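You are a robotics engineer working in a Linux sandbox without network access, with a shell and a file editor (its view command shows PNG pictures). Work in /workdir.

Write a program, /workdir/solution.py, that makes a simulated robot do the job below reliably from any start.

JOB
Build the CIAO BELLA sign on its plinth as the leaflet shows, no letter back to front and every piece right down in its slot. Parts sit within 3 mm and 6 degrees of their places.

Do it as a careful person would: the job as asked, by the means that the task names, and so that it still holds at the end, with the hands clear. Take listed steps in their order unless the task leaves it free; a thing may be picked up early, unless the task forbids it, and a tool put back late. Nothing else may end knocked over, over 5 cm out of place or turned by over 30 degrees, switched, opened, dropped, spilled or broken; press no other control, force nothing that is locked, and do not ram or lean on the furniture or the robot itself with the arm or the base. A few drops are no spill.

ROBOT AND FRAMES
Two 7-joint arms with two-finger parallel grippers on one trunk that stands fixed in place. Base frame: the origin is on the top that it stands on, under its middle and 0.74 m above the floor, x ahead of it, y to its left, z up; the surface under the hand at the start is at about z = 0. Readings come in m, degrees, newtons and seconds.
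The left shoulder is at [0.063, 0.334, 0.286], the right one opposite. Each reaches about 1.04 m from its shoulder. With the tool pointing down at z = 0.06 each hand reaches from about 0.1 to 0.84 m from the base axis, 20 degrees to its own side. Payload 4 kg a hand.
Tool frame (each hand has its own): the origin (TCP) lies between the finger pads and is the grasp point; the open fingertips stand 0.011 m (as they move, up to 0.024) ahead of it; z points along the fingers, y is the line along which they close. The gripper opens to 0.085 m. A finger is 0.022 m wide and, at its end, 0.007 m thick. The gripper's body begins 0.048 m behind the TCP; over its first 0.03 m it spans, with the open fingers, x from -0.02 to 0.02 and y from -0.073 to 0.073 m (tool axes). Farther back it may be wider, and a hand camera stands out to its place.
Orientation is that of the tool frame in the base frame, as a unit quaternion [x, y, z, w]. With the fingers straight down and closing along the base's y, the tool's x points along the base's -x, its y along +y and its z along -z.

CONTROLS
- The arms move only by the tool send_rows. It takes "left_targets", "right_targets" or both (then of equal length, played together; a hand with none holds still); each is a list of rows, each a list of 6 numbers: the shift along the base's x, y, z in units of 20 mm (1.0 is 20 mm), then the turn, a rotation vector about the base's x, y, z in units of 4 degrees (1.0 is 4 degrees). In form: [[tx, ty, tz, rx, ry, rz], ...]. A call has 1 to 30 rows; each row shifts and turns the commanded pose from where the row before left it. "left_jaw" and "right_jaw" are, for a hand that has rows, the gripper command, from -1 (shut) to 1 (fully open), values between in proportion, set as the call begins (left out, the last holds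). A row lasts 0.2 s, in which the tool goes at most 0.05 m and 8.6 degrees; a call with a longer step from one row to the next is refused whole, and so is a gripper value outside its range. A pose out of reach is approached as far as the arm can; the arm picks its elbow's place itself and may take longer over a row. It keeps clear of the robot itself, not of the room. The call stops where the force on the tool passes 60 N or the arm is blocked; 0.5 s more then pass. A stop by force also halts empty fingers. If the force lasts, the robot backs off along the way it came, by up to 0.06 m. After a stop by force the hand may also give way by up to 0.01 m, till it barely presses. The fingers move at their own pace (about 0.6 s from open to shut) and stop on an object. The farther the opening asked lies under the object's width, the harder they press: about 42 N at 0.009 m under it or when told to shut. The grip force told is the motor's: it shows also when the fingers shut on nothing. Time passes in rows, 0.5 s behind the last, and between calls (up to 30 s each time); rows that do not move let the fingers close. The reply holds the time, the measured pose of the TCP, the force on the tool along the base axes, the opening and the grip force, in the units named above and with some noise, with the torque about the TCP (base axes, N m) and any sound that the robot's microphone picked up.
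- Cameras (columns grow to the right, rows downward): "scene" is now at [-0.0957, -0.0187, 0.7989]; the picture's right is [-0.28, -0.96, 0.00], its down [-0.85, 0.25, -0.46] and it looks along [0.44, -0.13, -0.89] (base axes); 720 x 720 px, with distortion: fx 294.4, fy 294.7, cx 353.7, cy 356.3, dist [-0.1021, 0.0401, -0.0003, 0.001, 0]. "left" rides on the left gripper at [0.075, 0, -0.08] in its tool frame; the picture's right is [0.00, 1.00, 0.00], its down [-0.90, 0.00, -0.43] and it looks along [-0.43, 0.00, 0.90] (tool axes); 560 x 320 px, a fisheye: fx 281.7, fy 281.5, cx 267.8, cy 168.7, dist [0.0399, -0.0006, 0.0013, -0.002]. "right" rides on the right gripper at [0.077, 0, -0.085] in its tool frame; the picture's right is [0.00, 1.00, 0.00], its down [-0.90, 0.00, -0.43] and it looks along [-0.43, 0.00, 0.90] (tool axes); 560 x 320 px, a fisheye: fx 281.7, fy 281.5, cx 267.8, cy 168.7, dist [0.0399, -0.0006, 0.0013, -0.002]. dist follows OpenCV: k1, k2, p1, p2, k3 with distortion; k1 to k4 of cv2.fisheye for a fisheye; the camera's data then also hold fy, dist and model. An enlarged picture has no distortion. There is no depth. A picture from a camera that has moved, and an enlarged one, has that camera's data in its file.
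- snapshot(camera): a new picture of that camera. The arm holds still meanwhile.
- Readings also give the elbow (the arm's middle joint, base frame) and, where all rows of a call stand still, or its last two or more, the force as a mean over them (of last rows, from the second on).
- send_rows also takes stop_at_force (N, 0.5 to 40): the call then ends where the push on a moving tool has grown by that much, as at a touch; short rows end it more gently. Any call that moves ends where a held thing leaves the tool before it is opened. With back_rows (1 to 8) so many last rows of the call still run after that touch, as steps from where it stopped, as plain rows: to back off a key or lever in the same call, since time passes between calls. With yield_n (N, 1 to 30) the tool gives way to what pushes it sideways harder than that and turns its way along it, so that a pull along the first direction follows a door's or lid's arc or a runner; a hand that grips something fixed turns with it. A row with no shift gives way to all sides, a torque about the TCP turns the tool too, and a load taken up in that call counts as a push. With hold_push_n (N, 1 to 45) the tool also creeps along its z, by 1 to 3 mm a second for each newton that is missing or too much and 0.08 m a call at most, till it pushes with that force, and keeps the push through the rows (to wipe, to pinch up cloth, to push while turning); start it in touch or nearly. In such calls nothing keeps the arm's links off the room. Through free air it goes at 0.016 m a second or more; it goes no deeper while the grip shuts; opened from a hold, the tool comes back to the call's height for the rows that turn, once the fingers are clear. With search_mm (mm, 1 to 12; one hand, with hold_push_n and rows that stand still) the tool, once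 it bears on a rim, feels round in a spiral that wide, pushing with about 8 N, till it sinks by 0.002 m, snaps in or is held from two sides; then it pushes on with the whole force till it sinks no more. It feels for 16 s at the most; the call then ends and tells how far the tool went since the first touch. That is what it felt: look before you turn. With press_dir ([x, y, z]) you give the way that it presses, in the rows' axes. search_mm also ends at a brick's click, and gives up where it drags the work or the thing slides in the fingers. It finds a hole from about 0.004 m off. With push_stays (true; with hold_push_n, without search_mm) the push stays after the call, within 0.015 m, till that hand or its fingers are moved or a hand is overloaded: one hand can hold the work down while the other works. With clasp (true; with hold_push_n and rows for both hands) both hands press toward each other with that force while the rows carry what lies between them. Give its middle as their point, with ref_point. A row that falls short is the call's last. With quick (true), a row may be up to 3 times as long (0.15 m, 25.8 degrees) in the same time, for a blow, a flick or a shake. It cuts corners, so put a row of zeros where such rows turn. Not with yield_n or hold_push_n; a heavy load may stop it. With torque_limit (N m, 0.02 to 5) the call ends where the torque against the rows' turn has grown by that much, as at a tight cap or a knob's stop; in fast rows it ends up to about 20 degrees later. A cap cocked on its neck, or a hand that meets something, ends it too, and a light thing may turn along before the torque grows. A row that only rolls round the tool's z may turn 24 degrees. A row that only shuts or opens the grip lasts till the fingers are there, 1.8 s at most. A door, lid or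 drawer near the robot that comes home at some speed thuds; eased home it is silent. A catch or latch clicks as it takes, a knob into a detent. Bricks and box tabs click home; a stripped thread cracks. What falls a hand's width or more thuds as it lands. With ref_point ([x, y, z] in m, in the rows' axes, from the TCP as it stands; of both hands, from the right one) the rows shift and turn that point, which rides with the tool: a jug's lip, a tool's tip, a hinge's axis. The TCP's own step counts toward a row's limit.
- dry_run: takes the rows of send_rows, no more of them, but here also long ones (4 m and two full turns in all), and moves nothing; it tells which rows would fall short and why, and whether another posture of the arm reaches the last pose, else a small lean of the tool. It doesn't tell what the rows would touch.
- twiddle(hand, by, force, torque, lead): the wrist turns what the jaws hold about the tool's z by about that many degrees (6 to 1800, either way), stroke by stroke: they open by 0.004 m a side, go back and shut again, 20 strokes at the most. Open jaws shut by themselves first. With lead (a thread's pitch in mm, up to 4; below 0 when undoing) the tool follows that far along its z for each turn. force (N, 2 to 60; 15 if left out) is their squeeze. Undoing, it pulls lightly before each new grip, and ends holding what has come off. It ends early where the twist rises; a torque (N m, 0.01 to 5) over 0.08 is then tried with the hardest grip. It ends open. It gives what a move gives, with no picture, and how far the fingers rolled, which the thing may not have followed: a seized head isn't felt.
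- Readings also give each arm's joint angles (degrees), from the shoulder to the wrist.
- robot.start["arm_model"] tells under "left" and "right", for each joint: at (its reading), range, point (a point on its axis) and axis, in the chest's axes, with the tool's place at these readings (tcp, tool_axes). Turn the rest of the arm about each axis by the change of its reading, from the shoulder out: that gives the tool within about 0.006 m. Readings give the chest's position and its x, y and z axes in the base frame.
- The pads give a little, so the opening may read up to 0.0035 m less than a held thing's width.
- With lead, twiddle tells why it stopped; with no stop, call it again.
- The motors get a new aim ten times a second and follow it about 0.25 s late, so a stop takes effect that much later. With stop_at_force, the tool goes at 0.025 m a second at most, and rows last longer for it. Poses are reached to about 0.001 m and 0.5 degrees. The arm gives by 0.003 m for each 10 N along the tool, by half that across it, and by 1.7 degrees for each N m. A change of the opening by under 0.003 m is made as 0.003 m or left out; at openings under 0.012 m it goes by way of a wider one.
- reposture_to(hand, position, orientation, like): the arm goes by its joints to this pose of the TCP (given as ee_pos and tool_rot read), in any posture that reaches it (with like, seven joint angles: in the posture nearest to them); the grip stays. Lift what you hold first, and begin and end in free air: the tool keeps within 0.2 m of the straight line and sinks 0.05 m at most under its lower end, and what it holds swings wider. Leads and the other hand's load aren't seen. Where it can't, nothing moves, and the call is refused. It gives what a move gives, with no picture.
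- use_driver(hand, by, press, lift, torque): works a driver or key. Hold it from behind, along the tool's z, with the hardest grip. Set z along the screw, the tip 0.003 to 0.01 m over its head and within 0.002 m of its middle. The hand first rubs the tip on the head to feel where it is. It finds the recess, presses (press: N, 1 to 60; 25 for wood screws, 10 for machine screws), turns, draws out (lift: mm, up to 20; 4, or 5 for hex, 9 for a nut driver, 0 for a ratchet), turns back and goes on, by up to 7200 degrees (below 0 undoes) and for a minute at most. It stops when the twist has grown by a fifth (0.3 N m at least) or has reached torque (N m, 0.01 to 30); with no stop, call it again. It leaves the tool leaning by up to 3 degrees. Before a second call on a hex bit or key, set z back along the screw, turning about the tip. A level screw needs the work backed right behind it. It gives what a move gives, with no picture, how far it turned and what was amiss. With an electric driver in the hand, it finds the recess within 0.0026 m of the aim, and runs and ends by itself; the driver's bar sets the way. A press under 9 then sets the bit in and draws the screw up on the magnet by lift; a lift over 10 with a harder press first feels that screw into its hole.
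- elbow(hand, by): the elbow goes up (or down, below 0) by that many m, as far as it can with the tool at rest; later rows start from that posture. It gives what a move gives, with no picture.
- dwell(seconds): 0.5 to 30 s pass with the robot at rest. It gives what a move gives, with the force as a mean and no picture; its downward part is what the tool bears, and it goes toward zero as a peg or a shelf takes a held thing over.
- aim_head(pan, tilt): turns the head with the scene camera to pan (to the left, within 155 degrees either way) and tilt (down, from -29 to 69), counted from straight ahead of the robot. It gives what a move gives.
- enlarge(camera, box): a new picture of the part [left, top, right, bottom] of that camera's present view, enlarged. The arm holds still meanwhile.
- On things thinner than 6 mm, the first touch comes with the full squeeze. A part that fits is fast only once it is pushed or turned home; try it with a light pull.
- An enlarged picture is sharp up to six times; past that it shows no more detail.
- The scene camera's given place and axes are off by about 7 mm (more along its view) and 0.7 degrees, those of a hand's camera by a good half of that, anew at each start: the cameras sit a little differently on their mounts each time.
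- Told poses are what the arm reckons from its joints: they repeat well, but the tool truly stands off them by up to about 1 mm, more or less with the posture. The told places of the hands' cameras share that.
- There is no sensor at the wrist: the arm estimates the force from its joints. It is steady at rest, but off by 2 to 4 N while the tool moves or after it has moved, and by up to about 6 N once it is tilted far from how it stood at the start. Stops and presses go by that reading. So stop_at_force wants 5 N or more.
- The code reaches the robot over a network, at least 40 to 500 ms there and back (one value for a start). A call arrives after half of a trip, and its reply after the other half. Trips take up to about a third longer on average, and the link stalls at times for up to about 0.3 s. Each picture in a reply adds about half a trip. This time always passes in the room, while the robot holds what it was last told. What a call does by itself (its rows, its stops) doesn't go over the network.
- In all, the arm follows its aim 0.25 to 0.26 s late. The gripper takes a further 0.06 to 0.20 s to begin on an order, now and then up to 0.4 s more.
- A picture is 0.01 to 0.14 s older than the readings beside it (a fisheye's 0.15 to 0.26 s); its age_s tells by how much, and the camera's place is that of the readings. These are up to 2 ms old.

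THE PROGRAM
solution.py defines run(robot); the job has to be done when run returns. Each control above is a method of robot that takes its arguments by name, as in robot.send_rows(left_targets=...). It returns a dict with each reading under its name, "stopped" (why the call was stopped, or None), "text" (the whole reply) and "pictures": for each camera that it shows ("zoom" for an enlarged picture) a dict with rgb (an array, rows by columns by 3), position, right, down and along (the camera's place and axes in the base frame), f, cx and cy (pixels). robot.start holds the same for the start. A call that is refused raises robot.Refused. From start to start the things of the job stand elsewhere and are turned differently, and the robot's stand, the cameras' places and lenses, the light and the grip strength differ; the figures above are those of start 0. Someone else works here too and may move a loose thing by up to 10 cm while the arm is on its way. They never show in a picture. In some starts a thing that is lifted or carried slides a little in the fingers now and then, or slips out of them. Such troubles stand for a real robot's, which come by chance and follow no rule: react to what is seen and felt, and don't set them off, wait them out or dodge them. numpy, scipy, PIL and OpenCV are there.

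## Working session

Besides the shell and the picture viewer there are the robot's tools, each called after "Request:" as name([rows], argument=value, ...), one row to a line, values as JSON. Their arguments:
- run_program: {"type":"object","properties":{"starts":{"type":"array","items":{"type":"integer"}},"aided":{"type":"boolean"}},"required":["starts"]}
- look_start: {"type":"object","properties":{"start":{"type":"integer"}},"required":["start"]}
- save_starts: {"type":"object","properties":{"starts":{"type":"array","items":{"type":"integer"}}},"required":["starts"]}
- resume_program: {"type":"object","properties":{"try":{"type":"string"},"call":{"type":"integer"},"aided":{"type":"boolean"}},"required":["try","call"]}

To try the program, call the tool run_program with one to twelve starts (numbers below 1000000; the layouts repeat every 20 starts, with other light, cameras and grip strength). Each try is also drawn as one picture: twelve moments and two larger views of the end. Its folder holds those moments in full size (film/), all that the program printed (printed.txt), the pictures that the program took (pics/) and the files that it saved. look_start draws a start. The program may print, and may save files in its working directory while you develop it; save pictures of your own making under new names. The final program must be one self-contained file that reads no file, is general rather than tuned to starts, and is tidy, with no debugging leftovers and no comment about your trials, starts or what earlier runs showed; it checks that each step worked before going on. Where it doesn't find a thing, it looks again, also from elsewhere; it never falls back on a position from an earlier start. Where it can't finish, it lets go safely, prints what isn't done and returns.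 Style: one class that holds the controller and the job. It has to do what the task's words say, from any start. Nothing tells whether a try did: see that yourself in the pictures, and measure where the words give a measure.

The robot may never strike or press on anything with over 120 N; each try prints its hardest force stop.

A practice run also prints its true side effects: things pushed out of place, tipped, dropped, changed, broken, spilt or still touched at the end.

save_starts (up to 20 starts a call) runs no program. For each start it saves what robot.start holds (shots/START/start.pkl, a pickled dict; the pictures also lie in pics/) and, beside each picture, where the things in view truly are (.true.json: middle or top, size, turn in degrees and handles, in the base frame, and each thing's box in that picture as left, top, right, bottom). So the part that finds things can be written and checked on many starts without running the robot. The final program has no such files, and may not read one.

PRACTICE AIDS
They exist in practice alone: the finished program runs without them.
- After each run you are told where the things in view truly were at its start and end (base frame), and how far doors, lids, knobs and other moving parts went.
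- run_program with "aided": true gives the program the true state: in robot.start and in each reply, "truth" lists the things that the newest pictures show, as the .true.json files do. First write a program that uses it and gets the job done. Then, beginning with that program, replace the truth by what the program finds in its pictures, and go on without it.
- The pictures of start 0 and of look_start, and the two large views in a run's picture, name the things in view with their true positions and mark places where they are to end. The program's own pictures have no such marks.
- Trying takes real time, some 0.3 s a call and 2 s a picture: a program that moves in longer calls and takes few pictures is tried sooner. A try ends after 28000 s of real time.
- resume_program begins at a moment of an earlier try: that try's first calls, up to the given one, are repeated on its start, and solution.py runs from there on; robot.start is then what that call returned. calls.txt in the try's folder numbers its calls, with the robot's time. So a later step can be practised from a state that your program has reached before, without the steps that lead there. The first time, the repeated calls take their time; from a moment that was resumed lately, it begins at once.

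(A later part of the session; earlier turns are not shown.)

```bash
cd /workdir; cat src/f_job.py; cat build.sh; cat dev/harness.py
```

```text
    # Handling a piece.

    def sight_loose(self, hand, piece):
        """Measures a loose piece with a hand's camera, and makes sure that it is still there. A
        leaning one is also fitted to the picture that it was found in, which tells no depth."""
        views, pose = [self.look(hand, ball(middle_of(piece), 0.065))] + piece.views, piece.pose
        guesses = [(pose, error(6, 8))]
        if lean(pose) < 3:
            standing = squared(pose, max(TAB, self.support(pose[:3, 3])))
            guesses.insert(0, (standing, error((6, 6, 0.3), (0.2, 0.2, 6))))
        elif is_level(piece):
            guesses.insert(0, (pose, error((6, 6, 1), (0.5, 0.5, 6))))
        for earlier, depth in product(piece.views, (8, -8, 16, -16, 24, -24)):
            sight = unit(middle_of(piece) - self.eye(earlier)[:3, 3])
            guesses.append((shift(*depth * MM * sight) @ pose, error(6, 8)))
        self.refit(views, piece, (on_ground(piece.model, *guess) for guess in guesses), 0.1)
        piece.views = []
        if piece.doubt > (LOST_DOUBT if lean(piece.pose) < 3 else SURE_DOUBT):
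            self.forget(piece)
            self.scan(self.look(hand))
            self.lose(piece, "is not where it was")

    def sight_plinth(self, close, far, slot):
        """Measures where the plinth is from a hand over a slot. Returns whether it is about where
        it was; if not, it is sought anew."""
        plinth = self.plinth
        expect(plinth, estimate(squared(plinth.pose), error((3, 3, 0.7), (0.15, 0.15, 1)),
                                slot_pose(*slot)))
        self.fit([close], [plinth], [plinth], (6, 4, 3, 2))
        if self.shows_plinth(far) or self.agreement(close, plinth) > 0.75:
            return True
        self.find_plinth(self.overview())
        return False

    def sight_held(self, slot=None):
        """Measures how the held piece sits in the fingers, in which it may have slid, and over a
        slot also where the plinth is. Returns whether the plinth is where it was."""
        piece, hand = self.held, self.held.hand
        around = ball(middle_of(piece), 0.055)
        if slot:
            around = np.vstack([around, ball(self.seat(slot)[:3, 3], 0.06)])
        close, far = views = [self.look(camera, around) for camera in (hand, "scene")]
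        expect(far.error, estimate(IDENTITY, error(2, 0.1)))
        if slot and not self.sight_plinth(close, far, slot):
            return False
        self.refit(views, piece, slid_guesses(self.tool(hand), piece.grip))
        things = [piece, self.plinth] if slot else [piece]
        self.fit(views, things, things + [far.error], (2, 1.5, 1))
        piece.grip = inv(self.tool(hand)) @ piece.pose
        require(piece.doubt < LOST_DOUBT, f"the {piece.kind} sits amiss in the fingers")
        return True

    def approach(self, plan):
        """Brings a hand over its grasp. Returns whether it is there and can go down to it."""
        pose = plan.piece.pose @ plan.grasp.pose
        goal = self.posture(plan.hand, backed(pose, APPROACH))
        return (goal is not None and self.send(plan.hand, goal, plan.grasp.width + SPARE)
                and self.in_reach(plan.hand, [pose]))

    def take(self, plan):
        """Grips a piece and lifts it."""
        hand, piece, grasp = plan.hand, plan.piece, plan.grasp
        self.sight_loose(hand, piece)
        low = piece.pose @ grasp.pose
        require(self.clearance(hand, low, grasp.width + SPARE, self.obstacles(hand, piece)) > 0,
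                f"there is no room for the fingers at the {piece.kind}")
        self.slide(hand, backed(low, APPROACH))
        if self.slide(hand, low, stop_at_force=10):
            self.lose(piece, "is out of the fingers' reach, for they met something")
        self.stay(hand, 0)
        if abs(self.opening(hand) - grasp.width + 0.001) > 0.004:
            self.lose(piece, "is not between the fingers as it should be")
        self.held, piece.hand, piece.grasp, piece.grip = piece, hand, grasp, inv(grasp.pose)
        lift = [backed(self.aim[hand], z * MM) for z in (3, 9, 18, 30, 50, 75, 96)]
        require(not self.follow(hand, lift), f"the {piece.kind} does not come along")

    def drag(self, plan):
        """Presses lightly on a piece with the shut fingers, and draws it along."""
        hand, piece, offset = plan.hand, plan.piece, (plan.pose - plan.piece.pose)[:3, 3]
        self.sight_loose(hand, piece)
        low = piece.pose @ plan.grasp.pose
        self.slide(hand, backed(low, APPROACH), opening=0)
        self.slide(hand, backed(low, 0.015), 0.015)
        if self.slide(hand, shift(z=-0.008) @ low, 0.004, stop_at_force=5):
            self.slide(hand, shift(*offset) @ self.aim[hand], 0.003, hold_push_n=5,
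                       press_dir=[0, 0, -1])
        self.slide(hand, backed(self.aim[hand], APPROACH), 0.015)
        self.forget(piece)
        self.lost_at = middle_of(piece) + offset

    def carry(self, pose):
        """Takes the held piece to high over a pose."""
        piece = self.held
        goal = self.posture(piece.hand, backed(pose @ inv(piece.grip), ARRIVAL))
        require(goal is not None and self.travel(piece.hand, goal),
                f"there is no clear way for the {piece.kind}")

    def let_go(self, hand):
        """Opens the fingers a little and rises."""
        self.held = None
        self.stay(hand, self.opening(hand) + SPARE + 0.001)
        self.slide(hand, backed(self.aim[hand], APPROACH), 0.015)

    def line_up(self, slot, over):
        """Brings the held piece to just over its slot. Returns whether it is there, in line."""
        piece, hand = self.held, self.held.hand
        opening, obstacles = piece.grasp.width + SPARE, self.obstacles(hand, piece)
        for _ in range(3):
            require(self.clearance(hand, over(0), opening, obstacles) > -0.001,
                    f"there is no room for the fingers at the {piece.kind}'s slot")
            high = over(max(self.aim[hand][2, 3] - over(0)[2, 3], HOVER))
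            stopped = self.follow(hand, line(self.aim[hand], high) + line(high, over(HOVER), 0.02))
            require(not stopped, f"the {piece.kind} met something on its way down")
            if not self.sight_held(slot):
                return False
            distance, angle = apart(self.tool(hand), over(HOVER))
            if distance < 0.003 and angle < 2:
                break
        return not self.slide(hand, over(TAB + 0.003), 0.01)

    def push_home(self, over):
        """Lowers the held piece into its slot, feeling round for that if need be, and presses it
        down. Returns whether it sank as far as it should; if not, it is drawn out again."""
        hand = self.held.hand
        self.slide(hand, over(-0.002), 0.004, stop_at_force=6)
        for push in ({"hold_push_n": 10}, {"hold_push_n": 12, "search_mm": 3}):
            self.stay(hand, press_dir=[0, 0, -1], **push)
            if abs(self.tool(hand)[2, 3] - over(0)[2, 3]) < TAB / 3:
                return True
        self.slide(hand, shift(z=HOVER) @ self.aim[hand], 0.01)
        return False

    def insert(self, plan):
        """Sets the held piece right down into its slot."""
        piece, slot = self.held, plan.slot
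        seat = inv(self.plinth.pose) @ plan.pose

        def over(height):
            return shift(z=height) @ self.plinth.pose @ seat @ inv(piece.grip)

        for _ in range(3):
            self.carry(self.plinth.pose @ seat)
            if self.sight_held(slot) and self.line_up(slot, over) and self.push_home(over):
                piece.slot = slot
                self.carry_along()
                self.let_go(piece.hand)
                return
        raise RuntimeError(f"the {piece.kind} does not go into its slot")

    def set_down(self, plan):
        """Puts the held piece down on the table."""
        piece, hand = self.held, self.held.hand
        self.carry(plan.pose)
        self.sight_held()
        for _ in range(3):
            low = rested(piece.model, plan.pose) @ inv(piece.grip)
            if self.aim[hand][2, 3] > low[2, 3] + 0.03:
                self.follow(hand, line(self.aim[hand], backed(low, ARRIVAL))
                            + line(backed(low, ARRIVAL), backed(low, 0.025), 0.025))
            touched = self.slide(hand, shift(z=-0.005) @ low, 0.004, stop_at_force=7)
            self.sight_held()
            if touched and moved(piece.pose, piece.model.hull)[:, 2].min() < 0.004:
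                break
        piece.pose = rested(piece.model, frame(piece.pose[:3, 3], plan.pose[:3, :3]))
        self.let_go(hand)

    def carry_out(self, plan):
        if plan.grasp.width == 0:
            self.drag(plan)
        else:
            self.take(plan)
            (self.insert if plan.slot else self.set_down)(plan)

    def put_aside(self):
        """Stands the held piece on the table, or else puts it there as it is held."""
        piece = self.held
        self.slide(piece.hand, backed(self.aim[piece.hand], 0.03), 0.01)
        grasp = SimpleNamespace(pose=inv(piece.grip), width=piece.grasp.width)
        hold = [SimpleNamespace(cost=0, hand=piece.hand, grasp=grasp, pose=piece.pose)]
        plans = (self.parkings(piece, hold, [IDENTITY])
                 or self.parkings(piece, hold, [frame((0, 0, 0), piece.pose[:3, :3])]))
        require(plans, f"there is no free place for the {piece.kind}")
        self.set_down(min(plans, key=lambda plan: plan.cost))

    def lower_blindly(self):
        """Lowers the held piece onto whatever is under it."""
        piece, hand = self.held, self.held.hand
        floor = rested(piece.model, piece.pose, -0.005) @ inv(piece.grip)
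        self.slide(hand, floor, 0.005, stop_at_force=7)
        self.forget(piece)
        self.let_go(hand)

    def free_hands(self):
        """Puts down what is held, and takes the hands up out of tight places."""
        for way in (self.put_aside, self.lower_blindly):
            with suppress(RuntimeError, self.robot.Refused):
                if self.held:
                    way()
        for hand in HANDS:
            with suppress(RuntimeError, self.robot.Refused):
                if self.aim[hand][2, 3] < 0.18:
                    self.let_go(hand)

    # The job.

    def get_ready(self):
        """Clears the view, and learns the lie of the table and how the cameras sit."""
        self.robot.aim_head(pan=0, tilt=65)
        for hand in HANDS:
            self.slide(hand, shift(z=max(0, 0.35 - self.aim[hand][2, 3])) @ self.aim[hand])
        for hand in HANDS:
            self.rest(hand)
        self.survey()
        self.calibrate()
        self.take_stock()
        self.seek(KINDS)
        for piece in self.pieces:
            in_unknown_holder = piece.colour != "yellow" and not self.support(middle_of(piece))
            if in_unknown_holder and len(self.holders) < 2:
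                self.inspect(middle_of(piece), (180, 90, -90, 0))

    def move_piece(self, kind, slot):
        """Takes a piece of a kind into a slot, or a stage nearer to it. Of two, one that has
        fallen or stands on the plinth goes first, for it may be in the way."""
        def rank(plan):
            astray = lean(plan.piece.pose) > 10 or plan.piece.pose[2, 3] > STEPS["low"][2]
            return not astray, plan.cost

        self.seek([kind])
        if self.is_filled(slot):
            return
        require(self.loose(kind), f"the {kind} is not to be found")
        plans = sorted((plan for piece in self.loose(kind) for plan in self.plans(piece, slot)),
                       key=rank)
        for plan in plans or self.clearings(kind, slot):
            plan.grasp.cost += 1  # stays if this goes wrong, so that other grasps get their turn
            if self.approach(plan):
                self.carry_out(plan)
                plan.grasp.cost -= 1
                return
        raise RuntimeError(f"no hand can get at the {kind}")

    def attempt(self, step, *arguments):
        """Does a step, and frees the hands if it goes wrong. Returns whether it went well."""
        try:
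            step(*arguments)
        except (RuntimeError, self.robot.Refused) as trouble:
            print(f"Setback: {trouble}.")
            self.free_hands()
            return False
        return True

    def succeeds(self, step):
        return any(self.attempt(step) for _ in range(3))

    def build(self):
        """Works on the first empty slot in the leaflet's order, after a fresh look each time."""
        tries, ready = Counter(), self.succeeds(self.get_ready)
        while (checked := ready and self.succeeds(self.take_stock)):
            empty = [(kind, slot) for kind, slot in LEAFLET_ORDER if not self.is_filled(slot)]
            kind, slot = next((step for step in empty if tries[step] < PATIENCE), (None, None))
            if kind is None:
                break
            tries[kind, slot] += 1 if self.attempt(self.move_piece, kind, slot) else 2
        self.report(checked)

    def report(self, checked):
        undone = [] if checked else ["the last look at the sign"]
        undone += [f"the {kind} in slot {index + 1} of the {step} step"
                   for kind, (step, index) in LEAFLET_ORDER if not self.is_filled((step, index))]
        print(f"Not done: {', '.join(undone)}." if undone else "The sign is built.")


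def run(robot):
    SignBuilder(robot).build()
#!/bin/bash
# build.sh          -> solution.py (final) and dev/sol.py
# build.sh dev [f]  -> solution.py with the harness (and an experiment file) appended
cd /workdir
cat src/[a-z]_*.py > dev/sol.py
if [ "$1" = dev ]; then cat dev/sol.py dev/harness.py $2 > solution.py; elif [ "$1" = final ]; then cp dev/sol.py solution.py; fi


# ---------------------------------------------------------------- development harness
import pickle as _pk, time as _time, os as _os, functools as _ft, traceback as _tb, random as _rnd
np.set_printoptions(precision=3, suppress=True, linewidth=170)
_os.makedirs('dbg', exist_ok=True)
_S = SimpleNamespace(b=None, n=0, t0=_time.time(), calls=0, cpu0=_time.process_time(), views=[], rgb={}, truth=None, limit=1500)
_print = print; _LOG = open('log.txt', 'w')
def _log(*a): _print('[%d %.0fs]' % (_S.calls, _S.b.state.get('clock', 0)), *a, flush=True, file=_LOG)
def print(*a): _log(*a); _print(*a, flush=True)
def _p(pose): return '(%.1f %.1f %.1f h%.1f l%.1f)' % (*(pose[:3, 3] * 1e3), heading(pose), lean(pose))
def _pc(p): return '%s%s %s d%.2f s%.2f' % (p.kind, '' if p.sure else '?', _p(p.pose), getattr(p, 'doubt', -1), getattr(p, 'shown', -1))
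class _Abort(Exception): pass
class _Robot:
    def __init__(s, r): s._r = r; s.start = r.start; s.Refused = r.Refused
    def __getattr__(s, name):
        def call(**k):
            _S.calls += 1
            if _S.b and _S.b.state['clock'] > _S.limit: raise _Abort('time limit of the harness')
            try: r = getattr(s._r, name)(**k)
            except s.Refused as e: _log('REFUSED', name, e); raise
            if name == 'dry_run' and 'fall short' in r['text']: _log('dry', r['text'][:260])
            if r.get('stopped') and 'changed by as much' not in r['stopped']: _log('stop:', r['stopped'][:110])
            if 'truth' in r: _S.truth = r['truth']
            if name == 'elbow': _log('elbow', k, r[k['hand'] + '_joint angles'], r[k['hand'] + '_elbow'], r['clock'])
            return r
        return call
def _dump(b, tag, **more):
    _S.n += 1
    d = {k: v for k, v in vars(b).items() if k not in ('robot', 'skins', 'models', 'arms', 'wide')}
    d['state'] = {k: v for k, v in b.state.items() if k != 'pictures'}
    d['lens'] = {c: {k: v for k, v in l.items() if k != 'rgb'} for c, l in b.lens.items()}
    models = {id(m): s for s, m in b.models.items()}
    class P(_pk.Pickler):
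        def persistent_id(s, o):
            if id(o) in models: return ('model', models[id(o)])
            if isinstance(o, np.ndarray) and o.ndim == 3 and id(o) in _S.rgb: return ('rgb', _S.rgb[id(o)][0])
            for v in _S.views:
                if o is v.grey: return ('grey', _S.rgb[id(v.rgb)][0])
            if isinstance(o, np.ndarray) and o.ndim == 3 and o.size > 500000: return ('none', 0)
    with open('dbg/%03d_%s.pkl' % (_S.n, tag), 'wb') as f: P(f).dump((d, more))
def _wrap(name):
    def deco(f):
        old = getattr(SignBuilder, name)
        setattr(SignBuilder, name, lambda self, *a, **k: f(self, _ft.partial(old, self, *a, **k), *a, **k))
    return deco
@_wrap('look')
def _(b, go, *a, **k):
    v = go(); v.call = _S.calls; name = 'v%03d' % _S.calls
    cv2.imwrite('dbg/%s.png' % name, v.rgb[..., ::-1].round().astype(np.uint8))
    _S.rgb[id(v.rgb)] = (name, v.rgb); _S.views = _S.views[-8:] + [v]
    for key in [k for k in _S.rgb if not any(id(w.rgb) == k for w in _S.views)]: del _S.rgb[key]
    _dump(b, 'look%03d' % _S.calls, view=v, truth=_S.truth)
    return v
@_wrap('recognise')
def _(b, go, view, spot, kinds, att):
    r = sorted(go(), key=lambda p: p.doubt)
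    if r and (r[0].doubt > CLEAR_DOUBT or att != 'upright'): _log('  rec', att, view.camera, view.call, spot, ' | '.join('%s h%.0f l%.0f d%.2f' % (p.kind, heading(p.pose), lean(p.pose), p.doubt) for p in r[:3]))
    return r
@_wrap('identify')
def _(b, go, view, *a):
    old = list(b.pieces); go(); new = [p for p in b.pieces if not any(p is o for o in old)]
    _log('  +', view.camera, *[_pc(p) + ' %s' % (p.slot or '',) for p in new])
    if new and not (new[0].sure and lean(new[0].pose) < 3): _dump(b, 'ident', piece=new[0], views=[view], args=a)
@_wrap('forget')
def _(b, go, p):
    if p is not None: _log('  forget', _pc(p))
    go()
@_wrap('anywhere')
def _(b, go, view, pairs, *a):
    r = go(); _S.any = getattr(_S, 'any', []) + ['%s %.2f' % (_p(r[0]), r[1])]; return r
@_wrap('survey')
def _(b, go):
    _S.any = []
    try: return go()
    finally: _log('survey', *_S.any)
@_wrap('find_holders')
def _(b, go, view):
    old = b.holders; go()
    if len(old) != len(b.holders) or any(min(apart(o, n)[0] for n in b.holders) > .012 for o in old): _log('holders', view.camera, *map(_p, b.holders))
@_wrap('inspect')
def _(b, go, target, *a):
    _log('inspect', target); return go()
@_wrap('calibrate')
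def _(b, go):
    _log('table', b.table, 'plinth', _p(b.plinth.pose)); go()
    _log('calibrated', _p(b.plinth.pose), *['%s %s' % (c, (to_twist(e.pose) * 1e3).round(1)) for c, e in b.camera_error.items()])
    V = _S.views[-8:]; _log('   ', *['%s %.2f' % (v.camera[0], b.agreement(v, b.plinth)) for v in V]); _dump(b, 'cal', views=V)
@_wrap('plans')
def _(b, go, piece, slot):
    t = _time.process_time(); r = go()
    if not r or _time.process_time() - t > 4: _log('plans', len(r), 'cpu %.0f' % (_time.process_time() - t), _pc(piece)); _dump(b, 'plans', piece=piece, slot=slot, views=_S.views[-1:])
    return r
@_wrap('has_way')
def _(b, go, plan):
    r = go()
    if not r: _log('no way', plan.hand)
    return r
@_wrap('approach')
def _(b, go, plan):
    r = go(); _log('APPROACH', r, _pc(plan.piece), plan.hand, 'lean %.0f w%.0f cost %.1f' % (180 - lean(plan.piece.pose @ plan.grasp.pose), plan.grasp.width * 1e3, plan.cost), plan.slot or _p(plan.pose), b.joints(plan.hand).round()); return r
@_wrap('travel')
def _(b, go, hand, goal, *a):
    r = go()
    if not r: _log('travel failed', hand, goal.round(), b.joints(hand).round(), _p(b.tool(hand))); _dump(b, 'travel', hand=hand, goal=goal, views=_S.views[-1:])
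    return r
@_wrap('reposture')
def _(b, go, hand, goal):
    q = b.joints(hand); r = go(); _log('reposture', hand, r, q.round(), '->', goal.round()); return r
@_wrap('sight_loose')
def _(b, go, hand, piece):
    old = piece.pose
    try: go()
    finally: _log('  loose', _pc(piece), 'moved', (to_twist(inv(old) @ piece.pose)[:3] * 1e3).round(1)); _dump(b, 'loose', piece=piece, views=_S.views[-1:], old=old)
@_wrap('sight_held')
def _(b, go, slot=None):
    piece = b.held; hand = piece.hand; old = piece.grip; pl = b.plinth.pose
    try: return go()
    finally:
        d = to_twist(inv(old) @ inv(b.tool(hand)) @ piece.pose); t = ''
        if slot:
            t = 'in slot %s plinth moved %s agree %s' % (_p(inv(b.seat(slot)) @ piece.pose), (to_twist(inv(pl @ slot_pose(*slot)) @ b.seat(slot))[:3] * 1e3).round(1), np.round([b.agreement(v, b.plinth) for v in _S.views[-2:]], 2))
        _log('  held d%.2f slid' % getattr(piece, 'doubt', -1), (d[:3] * 1e3).round(1), np.degrees(d[3:]).round(1), t); _dump(b, 'held', piece=piece, views=_S.views[-2:], slot=slot, hand=hand, old=old)
@_wrap('follow')
def _(b, go, hand, path, opening=None, **o):
    t = b.state['clock']; r = go()
    if (o and (r or 'hold_push_n' in o or o['stop_at_force'] != 10 or b.opening(hand) < .005)) or opening == 0: _log('  follow', *o.values(), 'STOP' * bool(r), 'off', ((b.tool(hand) - path[-1])[:3, 3] * 1e3).round(1), 'F', b.state[hand + '_ft_force'], 'w', b.opening(hand), b.state[hand + '_finger_force'], '%.1fs' % (b.state['clock'] - t))
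    return r
@_wrap('take_stock')
def _(b, go):
    _S.chk = []; go()
    if _S.chk: _log('  check', *_S.chk)
@_wrap('check_seated')
def _(b, go, view, p):
    s = p.slot; go(); _S.chk.append('%s%.2f' % (p.kind.split()[1][0], p.doubt))
    if not p.slot: _log('  UNSEATED', _pc(p), _p(inv(b.seat(s)) @ p.pose)); _dump(b, 'check', views=[view], piece=p)
@_wrap('shows_plinth')
def _(b, go, view):
    r = go()
    if not r: _log('  plinth not shown %.2f' % b.agreement(view, b.plinth))
    return r
def experiment(b): b.build()
def run(robot):
    b = _S.b = SignBuilder(_Robot(robot))
    try: experiment(b)
    except Exception: _log(_tb.format_exc()); print(_tb.format_exc()[-330:])
    print('real %.0f s, cpu %.0f s' % (_time.time() - _S.t0, _time.process_time() - _S.cpu0))
```

```bash
cd /workdir; grep -n -B12 -A10 "StopIteration" runs/021_start47/log.txt | cut -c1-220; grep -c elbow runs/021_*/log.txt; grep -h elbow runs/021_*/log.txt | head
```

```text
112-[228 512s] reposture right True [  89.   24.   45.   95.  -17.   69. -130.] -> [  58.   20.    0.   94.    0.   66. -148.]
113-[230 512s]   held d0.11 slid [ 2.8 -0.3  0.2] [ 0.2 -1.  -0.2] in slot (2.4 0.2 96.2 h-0.3 l1.2) plinth moved [ 0.5 -0.9  0.2] agree [0.77 0.91]
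114-[233 516s]   held d0.11 slid [-0.5 -0.1  0.9] [0.1 0.4 0. ] in slot (0.1 0.7 46.2 h-0.2 l0.6) plinth moved [-0.4 -0.2 -0. ] agree [0.74 0.92]
115-[235 522s]   follow 6 STOP off [0.4 0.2 3.2] F [3.2, -0.8, 1.2] w 0.0161 42.7 2.4s
116-[236 524s]   follow [0, 0, -1] 10  off [ 0.   0.2 -0.4] F [2.4, -1.2, 10.6] w 0.0161 43.1 1.5s
117-[241 538s] reposture right True [  35.  -23.   74.   99.   22.   87. -128.] -> [ -65.    0.    0.   98.    0.   82. -100.]
118-[243 538s] survey (490.0 -162.0 0.0 h-88.0 l0.0) 0.79
119-[243 538s]   check A0.13 L0.15 L0.13 B0.08 E0.06 C0.11
120-[243 538s] SHIFT blue I (222.3 -355.1 18.3 h93.2 l0.1) d0.07 s0.99 (199.2 -374.4 18.3 h81.8 l0.1)
121-[246 548s] APPROACH True blue I (199.2 -374.4 18.3 h81.8 l0.1) d0.07 s0.99 right lean 42 w16 cost 4.6 ('high', 2) [-63.  26.   5. 137. -26.  58.  -8.]
122-[247 548s]   forget blue I (204.5 -370.2 22.0 h80.2 l0.0) d1.32 s0.99
123-[248 548s]   loose blue I (204.5 -370.2 22.0 h80.2 l0.0) d1.32 s0.99 moved [ 4.9 -4.6  3.7]
124:[248 548s] Setback: generator raised StopIteration.
125-[254 558s] survey (490.0 -162.0 0.0 h-88.0 l0.0) 0.79
126-[255 558s]   + scene blue I (221.8 -355.3 18.3 h93.2 l0.1) d0.06 s0.99 
127-[255 558s]   check A0.13 L0.15 L0.13 B0.08 E0.06 C0.12
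128-[258 570s] APPROACH True blue I (221.8 -355.3 18.3 h93.2 l0.1) d0.06 s0.99 right lean 32 w16 cost 3.9 ('high', 2) [-51.  19.  -2. 138. -24.  52. -19.]
129-[259 570s]   loose blue I (220.5 -354.1 21.7 h93.2 l0.1) d0.08 s0.99 moved [1.2 1.3 3.5]
130-[262 577s]   follow  off [-0.   0.1  0.2] F [1.9, -1.0, 2.4] w 0.0161 42.6 1.7s
131-[266 587s] reposture right True [ -8.   4. -39. 126. -40.  40. -92.] -> [ 30.   2.   0. 127. -43.  42. -89.]
132-[268 587s]   held d0.14 slid [0.2 0.6 0.6] [ 0.2  0.2 -0.1] in slot (0.3 -0.5 96.5 h180.0 l0.3) plinth moved [ 0.4  0.1 -0.4] agree [0.7  0.86]
133-[271 592s]   held d0.16 slid [-0.2  0.2  0.3] [-0.  -0.1  0. ] in slot (-1.3 0.0 46.4 h-180.0 l0.4) plinth moved [ 0.1 -0.2  0.2] agree [0.78 0.86]
134-[273 597s]   follow 6 STOP off [ 0.1  0.7 17. ] F [1.0, -0.3, 2.2] w 0.0161 42.8 1.5s
runs/021_start40/log.txt:1
runs/021_start41/log.txt:3
runs/021_start42/log.txt:0
runs/021_start43/log.txt:0
runs/021_start44/log.txt:0
runs/021_start45/log.txt:3
runs/021_start46/log.txt:1
runs/021_start47/log.txt:3
runs/021_start48/log.txt:1
runs/021_start49/log.txt:0
runs/021_start50/log.txt:1
runs/021_start51/log.txt:2
[346 631s] elbow {'hand': 'right', 'by': np.float64(0.060853353619143236)} [-99.1, -43.7, -165.2, 78.4, -12.0, 59.5, -113.2] [0.0891, -0.039, 0.5888] 632.8
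[107 244s] elbow {'hand': 'right', 'by': np.float64(0.06391345418561345)} [-97.8, -45.5, -162.6, 71.0, -13.6, 65.1, -145.4] [0.0831, -0.0289, 0.5791] 246.7
[170 377s] elbow {'hand': 'right', 'by': np.float64(0.10145741444828993)} [-94.7, -14.6, -143.5, 118.9, -11.1, 50.1, -132.5] [0.0518, -0.2192, 0.692] 380.3
[303 704s] elbow {'hand': 'left', 'by': np.float64(0.0675107516316199)} [-100.4, -45.6, -164.6, 72.4, -21.3, 54.4, -137.5] [0.097, 0.03, 0.5791] 707.0
[15 23s] elbow {'hand': 'left', 'by': np.float64(0.09047702504757893)} [-103.5, -24.8, -160.2, 91.9, 0.5, 68.1, 66.9] [0.0851, 0.1521, 0.6671] 26.4
[270 570s] elbow {'hand': 'left', 'by': np.float64(0.08417546237702056)} [-112.3, -49.9, -169.1, 61.3, -8.9, 69.5, -134.0] [0.166, 0.0238, 0.556] 573.1
[381 799s] elbow {'hand': 'right', 'by': np.float64(0.05886049840951718)} [-107.2, -57.2, -173.5, 50.1, -18.0, 69.7, -102.7] [0.1472, 0.0141, 0.5132] 801.5
[85 161s] elbow {'hand': 'left', 'by': np.float64(0.18262307593061589)} [-112.7, -19.0, -152.0, 122.6, -13.2, 41.0, -105.2] [0.0981, 0.1941, 0.6828] 164.2
[90 206s] elbow {'hand': 'right', 'by': np.float64(0.05749738819885564)} [-99.0, -34.8, -164.2, 97.7, -33.1, 31.5, -133.8] [0.0801, -0.0879, 0.6301] 209.1
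[118 268s] elbow {'hand': 'right', 'by': np.float64(0.058077274175005134)} [-105.7, -58.2, -166.2, 43.7, -11.7, 78.6, 25.3] [0.1399, 0.02, 0.5059] 271.2
```

```bash
cd /workdir; for d in runs/021_*; do echo "== $d"; grep "Setback\|UNSEATED\|travel failed\|no way\|plinth not\|REFUSED\|stop:\|dry \|inspect\|plans " $d/log.txt | cut -c1-170 | head -24; done
```

```text
== runs/021_start40
[51 77s] inspect [ 0.184 -0.521  0.054]
[56 112s] inspect [ 0.152 -0.458  0.051]
[345 631s] REFUSED reposture_to it found no way there; nothing moved
[355 645s] REFUSED reposture_to it found no way there; nothing moved
== runs/021_start41
[106 244s] REFUSED reposture_to it found no way there; nothing moved
[116 264s] REFUSED reposture_to it found no way there; nothing moved
[160 360s] REFUSED reposture_to it found no way there; nothing moved
[169 377s] REFUSED reposture_to it found no way there; nothing moved
[191 419s] Setback: the pink A is not where it was.
[200 446s] REFUSED reposture_to it found no way there; nothing moved
[209 460s] REFUSED reposture_to it found no way there; nothing moved
[254 551s] Setback: the blue C is not where it was.
[263 585s] inspect [0.274 0.255 0.07 ]
[302 704s] REFUSED reposture_to it found no way there; nothing moved
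[312 721s] REFUSED reposture_to it found no way there; nothing moved
[375 848s] plans 3 cpu 11 blue O (192.6 306.8 22.0 h97.7 l0.2) d0.11 s0.98
== runs/021_start42
== runs/021_start43
[122 257s]   plinth not shown 0.05
[160 317s] stop: stopped in row 3 (right hand): it sank and bears again, or is held from two sides; the commanded pose is now t
[173 351s] Setback: the pink A is not where it was.
[211 423s] Setback: the blue C is not where it was.
== runs/021_start44
[174 308s] stop: stopped in row 3 (left hand): it sank and bears again, or is held from two sides; the commanded pose is now th
[184 333s] REFUSED reposture_to it found no way there; nothing moved
== runs/021_start45
[14 23s] REFUSED reposture_to it found no way there; nothing moved
[205 415s] Setback: the blue C is not where it was.
[245 516s] Setback: the blue I is not where it was.
[256 546s] REFUSED reposture_to it found no way there; nothing moved
[259 546s] Setback: the blue I is not where it was.
[269 570s] REFUSED reposture_to it found no way there; nothing moved
[279 584s] REFUSED reposture_to it found no way there; nothing moved
[307 638s]   plinth not shown 0.11
[377 777s] plans 3 cpu 11 yellow lemon (204.3 336.9 17.3 h141.0 l0.2) d0.05 s0.98
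[380 799s] REFUSED reposture_to it found no way there; nothing moved
[390 814s] REFUSED reposture_to it found no way there; nothing moved
== runs/021_start46
[84 161s] REFUSED reposture_to it found no way there; nothing moved
[94 179s] REFUSED reposture_to it found no way there; nothing moved
[338 626s] plans 3 cpu 7 yellow lemon (67.0 174.4 16.9 h159.9 l0.1) d0.09 s0.95
== runs/021_start47
[67 164s]   plinth not shown 0.11
[89 206s] REFUSED reposture_to it found no way there; nothing moved
[99 227s] REFUSED reposture_to it found no way there; nothing moved
[117 268s] REFUSED reposture_to it found no way there; nothing moved
[127 288s] REFUSED reposture_to it found no way there; nothing moved
[182 395s]   plinth not shown 0.02
[208 440s] Setback: the blue C is not where it was.
[248 548s] Setback: generator raised StopIteration.
[294 658s] REFUSED reposture_to it found no way there; nothing moved
== runs/021_start48
[108 223s] REFUSED reposture_to it found no way there; nothing moved
[118 239s] REFUSED reposture_to it found no way there; nothing moved
[152 302s] stop: stopped in row 3 (left hand): it sank and bears again, or is held from two sides; the commanded pose is now th
[204 403s] stop: stopped in row 3 (left hand): it sank and bears again, or is held from two sides; the commanded pose is now th
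== runs/021_start49
[113 219s] Setback: the pink L is not where it was.
[134 258s]   plinth not shown 0.03
[286 516s] Setback: the blue O is not where it was.
[294 535s] inspect [0.306 0.285 0.053]
== runs/021_start50
[54 80s] inspect [ 0.411 -0.001  0.045]
[253 521s] REFUSED reposture_to it found no way there; nothing moved
[262 533s] REFUSED reposture_to it found no way there; nothing moved
[280 566s] REFUSED reposture_to it found no way there; nothing moved
[290 580s] REFUSED reposture_to it found no way there; nothing moved
== runs/021_start51
[84 186s] REFUSED reposture_to it found no way there; nothing moved
[94 202s] REFUSED reposture_to it found no way there; nothing moved
[96 202s]   plinth not shown 0.07
[101 206s] REFUSED reposture_to it found no way there; nothing moved
[129 253s]   plinth not shown 0.04
[152 291s] REFUSED reposture_to it found no way there; nothing moved
[161 306s] REFUSED reposture_to it found no way there; nothing moved
[249 477s] stop: stopped in row 3 (left hand): it sank and bears again, or is held from two sides; the commanded pose is now th
[256 497s] plans 3 cpu 5 blue A (154.4 432.0 13.7 h104.9 l2.2) d0.21 s0.98
[311 593s] Setback: the blue O is not where it was.
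[319 602s] inspect [0.38  0.38  0.049]
[378 722s] REFUSED reposture_to it found no way there; nothing moved
[388 739s] REFUSED reposture_to it found no way there; nothing moved
```

```bash
cd /workdir; ls runs/021_start47 | head -20; cat runs/021_start47/printed.txt | tail -20; cat lay.py; python lay.py 2>/dev/null | head -50 | cut -c1-250
```

```text
calls.txt
dbg
film
film.png
log.txt
pics
printed.txt
solution.py
Setback: the blue C is not where it was.
Setback: generator raised StopIteration.
The sign is built.
real 1791 s, cpu 177 s
import json,glob,pickle
import numpy as np, cv2
ims=[]
for s in range(20):
    T={}
    for c in ['scene','left','right']:
        for t in json.load(open(f'shots/{s}/pics/000_{c}.true.json'))['things']:
            T[(t['name'],tuple(t['centre']))]=t
    st=pickle.load(open(f'shots/{s}/start.pkl','rb'))
    print('== start',s,st['left_ee_pos'],st['right_ee_pos'],st['head pan, tilt'],st['pictures']['scene']['position'],st['pictures']['scene']['f'], st['chest position'])
    print('  '+' | '.join(f"{k[0].replace(' letter','').replace('slotted ','').replace('stepped sign ','').replace('wooden ','')} {k[1][0]:.3f},{k[1][1]:.3f},{t['yaw']:.0f}" for k,t in sorted(T.items())))
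    if s<3: print({k[0]:t['size'] for k,t in T.items()})
    ims.append(cv2.resize(st['pictures']['scene']['rgb'][60:560,:,::-1],None,fx=.6,fy=.6,interpolation=cv2.INTER_AREA))
cv2.imwrite('pics/m.png',np.vstack([np.hstack(ims[i*4:i*4+4]) for i in range(5)]))
== start 0 [0.5434, -0.0124, 0.3015] [0.3728, -0.5045, 0.3173] [-16.3, 62.8] [-0.0957 -0.0187  0.7989] 294.4 [-0.0, -0.0001, 0.2859]
  blue a 0.374,0.270,-115 | blue c 0.385,0.115,65 | blue i 0.154,-0.459,-64 | blue o 0.345,0.209,-115 | leaflet 0.593,-0.232,-102 | pink a 0.281,-0.548,-64 | pink b 0.184,-0.520,-64 | pink e 0.317,0.147,65 | pink l 0.221,-0.426,-64 | pink l 0.413,0.1
{'pink b letter': [0.05, 0.018, 0.08], 'pink e letter': [0.05, 0.018, 0.08], 'pink l letter': [0.05, 0.018, 0.08], 'pink a letter': [0.05, 0.018, 0.08], 'wooden lemon': [0.052, 0.018, 0.073], 'blue c letter': [0.05, 0.018, 0.08], 'blue i letter': [0.
== start 1 [0.4273, 0.169, 0.2961] [0.4134, -0.2015, 0.3529] [-2.4, 68.8] [-0.1012 -0.0025  0.7923] 405.1 [-0.0001, -0.0, 0.2858]
  blue a 0.183,0.375,-82 | blue c 0.275,0.250,98 | blue i 0.202,-0.287,-101 | blue o 0.192,0.307,-82 | leaflet 0.513,0.052,-89 | pink a 0.251,-0.434,-101 | pink b 0.190,-0.354,-101 | pink e 0.201,0.240,98 | pink l 0.266,0.317,98 | pink l 0.276,-0.301
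{'pink b letter': [0.05, 0.018, 0.08], 'pink e letter': [0.05, 0.018, 0.08], 'pink l letter': [0.05, 0.018, 0.08], 'pink a letter': [0.05, 0.018, 0.08], 'wooden lemon': [0.052, 0.018, 0.073], 'blue c letter': [0.05, 0.018, 0.08], 'blue i letter': [0.
== start 2 [0.3673, 0.0803, 0.3793] [0.3688, -0.2748, 0.3226] [-3.7, 67.5] [-0.0995 -0.004   0.7937] 363.1 [-0.0001, 0.0001, 0.2859]
  blue a 0.331,0.384,-110 | blue c 0.355,0.230,70 | blue i 0.330,-0.371,-75 | blue o 0.308,0.320,-110 | leaflet 0.605,0.040,-78 | pink a 0.437,-0.483,-75 | pink b 0.347,-0.437,-75 | pink e 0.284,0.256,70 | pink l 0.378,0.294,70 | pink l 0.403,-0.352,
{'pink b letter': [0.05, 0.018, 0.08], 'pink e letter': [0.05, 0.018, 0.08], 'pink l letter': [0.05, 0.018, 0.08], 'pink a letter': [0.05, 0.018, 0.08], 'wooden lemon': [0.052, 0.018, 0.073], 'blue c letter': [0.05, 0.018, 0.08], 'blue i letter': [0.
== start 3 [0.4595, -0.0068, 0.3797] [0.5026, -0.519, 0.3098] [-10.2, 68.8] [-0.1021 -0.0104  0.7923] 361.9 [-0.0, -0.0, 0.2857]
  blue a 0.250,0.228,-89 | blue c 0.326,0.093,91 | blue i 0.358,-0.460,-77 | blue o 0.251,0.160,-89 | leaflet 0.617,-0.092,-95 | pink a 0.462,-0.576,-77 | pink b 0.373,-0.526,-77 | pink e 0.251,0.092,91 | pink l 0.326,0.161,91 | pink l 0.432,-0.443,-
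== start 4 [0.4558, 0.063, 0.3795] [0.5292, -0.3626, 0.3008] [-4.6, 63.8] [-0.0945 -0.0052  0.7977] 336.8 [-0.0001, -0.0001, 0.2856]
  blue a 0.175,0.332,-100 | blue c 0.224,0.185,80 | blue i 0.185,-0.305,-94 | blue o 0.163,0.265,-100 | leaflet 0.552,-0.043,-99 | pink a 0.250,-0.446,-94 | pink b 0.180,-0.373,-94 | pink e 0.151,0.198,80 | pink l 0.237,0.252,80 | pink l 0.260,-0.311
== start 5 [0.425, 0.1764, 0.2852] [0.4223, -0.1827, 0.3687] [3.8, 64.8] [-0.0957  0.0043  0.7967] 305.9 [-0.0, 0.0001, 0.2858]
  blue a 0.338,0.436,-107 | blue c 0.369,0.284,73 | blue i 0.316,-0.228,-103 | blue o 0.318,0.371,-107 | leaflet 0.609,-0.045,-98 | pink a 0.357,-0.378,-103 | pink b 0.300,-0.294,-103 | pink e 0.297,0.306,73 | pink l 0.389,-0.245,-103 | pink l 0.389,
== start 6 [0.5434, -0.0088, 0.3075] [0.1725, -0.6608, 0.3112] [-20.9, 65.0] [-0.1    -0.0228  0.7964] 316.7 [0.0001, -0.0001, 0.2859]
  blue a 0.311,0.222,-105 | blue c 0.347,0.071,75 | blue i 0.242,-0.505,-74 | blue o 0.293,0.156,-105 | leaflet 0.571,-0.157,-85 | pink a 0.351,-0.616,-74 | pink b 0.260,-0.571,-74 | pink e 0.275,0.091,75 | pink l 0.314,-0.485,-74 | pink l 0.365,0.13
== start 7 [0.5385, 0.0731, 0.3043] [0.3699, -0.2718, 0.3664] [-3.3, 61.3] [-0.091  -0.004   0.8007] 348.5 [-0.0002, -0.0001, 0.2859]
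  blue a 0.193,0.384,-91 | blue c 0.266,0.247,89 | blue i 0.222,-0.353,-87 | blue o 0.192,0.316,-91 | leaflet 0.580,-0.159,-88 | pink a 0.304,-0.485,-87 | pink b 0.225,-0.420,-87 | pink e 0.191,0.248,89 | pink l 0.267,0.315,89 | pink l 0.297,-0.349,-
== start 8 [0.4551, 0.5994, 0.2977] [0.3763, 0.0013, 0.3367] [32.8, 66.0] [-0.1072  0.034   0.7953] 326.9 [0.0, 0.0001, 0.2859]
  blue a 0.315,0.629,-101 | blue c 0.363,0.482,79 | blue i 0.131,-0.051,-66 | blue o 0.302,0.562,-101 | leaflet 0.602,0.223,-94 | pink a 0.255,-0.145,-66 | pink b 0.158,-0.113,-66 | pink e 0.290,0.496,79 | pink l 0.199,-0.020,-66 | pink l 0.376,0.549
== start 9 [0.4559, 0.0573, 0.3768] [0.4213, -0.3438, 0.3291] [-5.1, 57.0] [-0.0858 -0.0066  0.8061] 392.1 [-0.0003, -0.0, 0.2859]
  blue a 0.309,0.355,-92 | blue c 0.379,0.216,88 | blue i 0.310,-0.317,-86 | blue o 0.307,0.287,-92 | leaflet 0.574,-0.027,-97 | pink a 0.394,-0.447,-86 | pink b 0.315,-0.385,-86 | pink e 0.304,0.219,88 | pink l 0.382,0.284,88 | pink l 0.385,-0.312,-
== start 10 [0.5426, 0.0259, 0.3192] [0.4049, -0.4788, 0.3469] [-1.7, 54.8] [-0.083  -0.0023  0.8091] 297.0 [-0.0, -0.0001, 0.2858]
  blue a 0.286,0.334,-119 | blue c 0.286,0.179,61 | blue i 0.367,-0.416,-85 | blue o 0.253,0.275,-119 | leaflet 0.583,-0.069,-93 | pink a 0.453,-0.545,-85 | pink b 0.373,-0.484,-85 | pink e 0.220,0.215,61 | pink l 0.319,0.238,61 | pink l 0.442,-0.410
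== start 11 [0.4333, 0.1538, 0.3358] [0.4365, -0.1469, 0.3176] [6.9, 64.0] [-0.095   0.0078  0.7975] 328.4 [-0.0001, 0.0, 0.2858]
  blue a 0.156,0.434,-67 | blue c 0.278,0.338,113 | blue i 0.299,-0.225,-88 | blue o 0.183,0.372,-67 | leaflet 0.617,-0.015,-89 | pink a 0.377,-0.359,-88 | pink b 0.301,-0.293,-88 | pink e 0.209,0.309,113 | pink l 0.252,0.401,113 | pink l 0.374,-0.22
== start 12 [0.4492, 0.3066, 0.3009] [0.4558, -0.0613, 0.3778] [-1.9, 59.8] [-0.089  -0.0024  0.8026] 342.4 [0.0001, -0.0001, 0.2857]
  blue a 0.315,0.446,-87 | blue c 0.398,0.315,93 | blue i 0.179,-0.229,-78 | blue o 0.319,0.379,-87 | leaflet 0.579,0.136,-97 | pink a 0.281,-0.346,-78 | pink b 0.193,-0.295,-78 | pink e 0.323,0.311,93 | pink l 0.252,-0.213,-78 | pink l 0.394,0.383,9
== start 13 [0.4757, 0.4083, 0.3144] [0.373, -0.0472, 0.3341] [12.3, 59.4] [-0.0902  0.0153  0.803 ] 361.2 [-0.0002, -0.0001, 0.2859]
  blue a 0.253,0.533,-94 | blue c 0.318,0.392,86 | blue i 0.218,-0.191,-83 | blue o 0.248,0.465,-94 | leaflet 0.536,-0.039,-81 | pink a 0.310,-0.316,-83 | pink b 0.227,-0.258,-83 | pink e 0.243,0.397,86 | pink l 0.293,-0.181,-83 | pink l 0.323,0.459,
== start 14 [0.4597, -0.0092, 0.3793] [0.4643, -0.439, 0.2979] [-7.0, 64.8] [-0.0961 -0.0078  0.7967] 291.6 [-0.0001, -0.0001, 0.2859]
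  blue a 0.176,0.333,-97 | blue c 0.234,0.189,83 | blue i 0.214,-0.364,-85 | blue o 0.168,0.265,-97 | leaflet 0.552,-0.070,-97 | pink a 0.300,-0.493,-85 | pink b 0.220,-0.431,-85 | pink e 0.159,0.198,83 | pink l 0.242,0.256,83 | pink l 0.289,-0.357,-
== start 15 [0.4894, 0.3073, 0.2727] [0.3633, -0.0968, 0.376] [3.3, 67.7] [-0.0997  0.0035  0.7935] 390.7 [-0.0, -0.0001, 0.2859]
  blue a 0.219,0.484,-97 | blue c 0.277,0.339,83 | blue i 0.245,-0.259,-98 | blue o 0.211,0.416,-97 | leaflet 0.574,0.105,-82 | pink a 0.300,-0.404,-98 | pink b 0.235,-0.326,-98 | pink e 0.203,0.349,83 | pink l 0.285,0.407,83 | pink l 0.320,-0.270,-9
== start 16 [0.2091, 0.7815, 0.3] [0.4525, 0.0824, 0.3062] [25.0, 58.3] [-0.0915  0.0319  0.8001] 334.8 [-0.0, 0.0, 0.2859]
  blue a 0.119,0.629,-66 | blue c 0.244,0.536,114 | blue i 0.230,-0.070,-81 | blue o 0.147,0.567,-66 | leaflet 0.502,0.237,-91 | pink a 0.326,-0.192,-81 | pink b 0.241,-0.137,-81 | pink e 0.175,0.505,114 | pink l 0.216,0.598,114 | pink l 0.304,-0.058
== start 17 [0.3552, 0.125, 0.3664] [0.4552, -0.297, 0.3] [1.2, 68.8] [-0.1011  0.0013  0.7924] 332.5 [-0.0001, -0.0001, 0.2858]
  blue a 0.266,0.444,-106 | blue c 0.301,0.293,74 | blue i 0.241,-0.261,-98 | blue o 0.247,0.379,-106 | leaflet 0.561,0.075,-96 | pink a 0.296,-0.407,-98 | pink b 0.231,-0.329,-98 | pink e 0.229,0.314,74 | pink l 0.315,-0.272,-98 | pink l 0.320,0.358
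== start 18 [0.4587, 0.2914, 0.3578] [0.4345, -0.1504, 0.3034] [6.3, 64.7] [-0.0958  0.0071  0.7967] 338.6 [0.0003, 0.0003, 0.2858]
  blue a 0.345,0.429,-101 | blue c 0.394,0.281,79 | blue i 0.210,-0.234,-84 | blue o 0.333,0.362,-101 | leaflet 0.632,-0.031,-89 | pink a 0.298,-0.362,-84 | pink b 0.217,-0.302,-84 | pink e 0.320,0.295,79 | pink l 0.285,-0.227,-84 | pink l 0.406,0.34
== start 19 [0.537, 0.0806, 0.3297] [0.4475, -0.3089, 0.2862] [-5.8, 59.4] [-0.0889 -0.0071  0.8031] 345.5 [0.0, 0.0, 0.2856]
  blue a 0.382,0.354,-108 | blue c 0.412,0.202,72 | blue i 0.307,-0.326,-105 | blue o 0.361,0.289,-108 | leaflet 0.563,-0.138,-81 | pink a 0.343,-0.477,-105 | pink b 0.289,-0.391,-105 | pink e 0.341,0.224,72 | pink l 0.379,-0.346,-105 | pink l 0.433,
```

```bash
cd /workdir; cat dev/x_stuck.py dev/x_shift.py dev/ed.py; df -h /workdir | tail -1; du -sh runs
```

```text
# ---- experiment: let some pieces fall at awkward places, and seat only those
_S.limit = 1900
_R = np.random.default_rng(int(_os.path.basename(_os.getcwd()).split('start')[-1]) * 7 + 1)
def _truth(b):
    b.robot.enlarge(camera='scene', box=[0, 0, 720, 720])
    _log('TRUTH', *['%s %s %s' % (t['name'], t['centre'], t.get('yaw')) for t in _S.truth or [] if ('letter' in t['name'] and 'holder' not in t['name'] or 'lemon' in t['name']) and not any(norm(np.subtract(t['centre'][:2], middle_of(p)[:2])) < .012 for p in b.pieces)])
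def _fumble(b, kind, slot):
    plans = sorted((q for p in b.loose(kind) for q in b.plans(p, slot)), key=lambda q: q.cost)
    plan = next(filter(b.approach, plans)); home = plan.piece.pose
    b.take(plan); piece, hand = b.held, plan.hand
    for _ in range(60):
        w = _R.random()
        base = b.plinth.pose @ shift(_R.uniform(-.17, .17), _R.uniform(-.06, .0), 0) if w < .55 else home @ shift(*_R.normal(0, .05, 2), 0)
        at = base[:3, 3]; at[2] = b.support(at) + _R.uniform(.07, .11)
        pose = shift(*at) @ turn('z', heading(base) + _R.normal(0, 20)) @ turn('y', _R.normal(0, 20))
        goal = b.posture(hand, pose @ inv(piece.grip))
        if goal is not None and b.clearance(hand, pose @ inv(piece.grip), .03, b.obstacles(hand, piece), moved(piece.grip, piece.model.skin)) > .008 and b.travel(hand, goal): break
    _log('DROP', kind, _p(piece.pose))
    b.robot.send_rows(**{hand + '_targets': [[0] * 6] * 3, hand + '_jaw': 2 * (b.opening(hand) + .006) / .085 - 1})
    b.stay(hand, 0)
def experiment(b):
    b.succeeds(b.get_ready)
    for i in sorted(_R.choice(11, 3, replace=False)):
        kind, slot = LEAFLET_ORDER[i]; tries = 0
        b.attempt(_fumble, b, kind, slot); b.succeeds(b.take_stock); _truth(b)
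        while not b.is_filled(slot) and tries < 14:
            tries += 1 if b.attempt(b.move_piece, kind, slot) else 2
            b.succeeds(b.take_stock)
            if not b.is_filled(slot): _truth(b)
        print(kind, 'SEATED' if b.is_filled(slot) else 'FAILED', tries)


# ---- experiment: in odd starts, beliefs are shifted as if someone had moved a thing
_N = int(_os.path.basename(_os.getcwd()).split('start')[-1]); _R = np.random.default_rng(_N); _S.limit = 1800
_S.moves = 0; _PIECE = set(_R.choice(12, 3, replace=False)); _PLINTH = set(_R.choice(12, 2, replace=False))
def _nudge(pose, turn_by):
    a, r = _R.uniform(0, 2 * np.pi), _R.choice([.012, .03, .06, .1])
    return shift(r * np.cos(a), r * np.sin(a)) @ pose @ turn('z', _R.uniform(-turn_by, turn_by))
if _N % 2:
    @_wrap('move_piece')
    def _(b, go, kind, slot):
        _S.moves += 1
        if _S.moves in _PIECE:
            for p in b.loose(kind):
                for _ in range(50):
                    new = _nudge(p.pose, 30)
                    if least_gap(stacked(b.thing_solids(b.others(p)) + b.trunk_solids()), moved(new, p.model.skin)) > .02:
                        _log('SHIFT', _pc(p), _p(new)); p.pose = new; break
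        return go()
    @_wrap('insert')
    def _(b, go, plan):
        if _S.moves in _PLINTH:
            new = _nudge(b.plinth.pose, 12); _log('SHIFT plinth', _p(b.plinth.pose), _p(new))
            plan.pose = new @ inv(b.plinth.pose) @ plan.pose; b.plinth.pose = new; b.carry_along()
        return go()
def sub(p,*pairs):
    p='/workdir/'+p
    s=open(p).read()
    for a,b in pairs:
        assert s.count(a)==1,(p,a,s.count(a))
        s=s.replace(a,b)
    open(p,'w').write(s)
def between(p,a,b,new):
    p='/workdir/'+p
    s=open(p).read(); assert s.count(a)==1,(a,s.count(a))
    i=s.index(a); j=s.index(b,i+1) if b else len(s)
    open(p,'w').write(s[:i]+new+s[j:])
/dev/vda        252G  8.1G   74G  10% /
6.6G	runs
```

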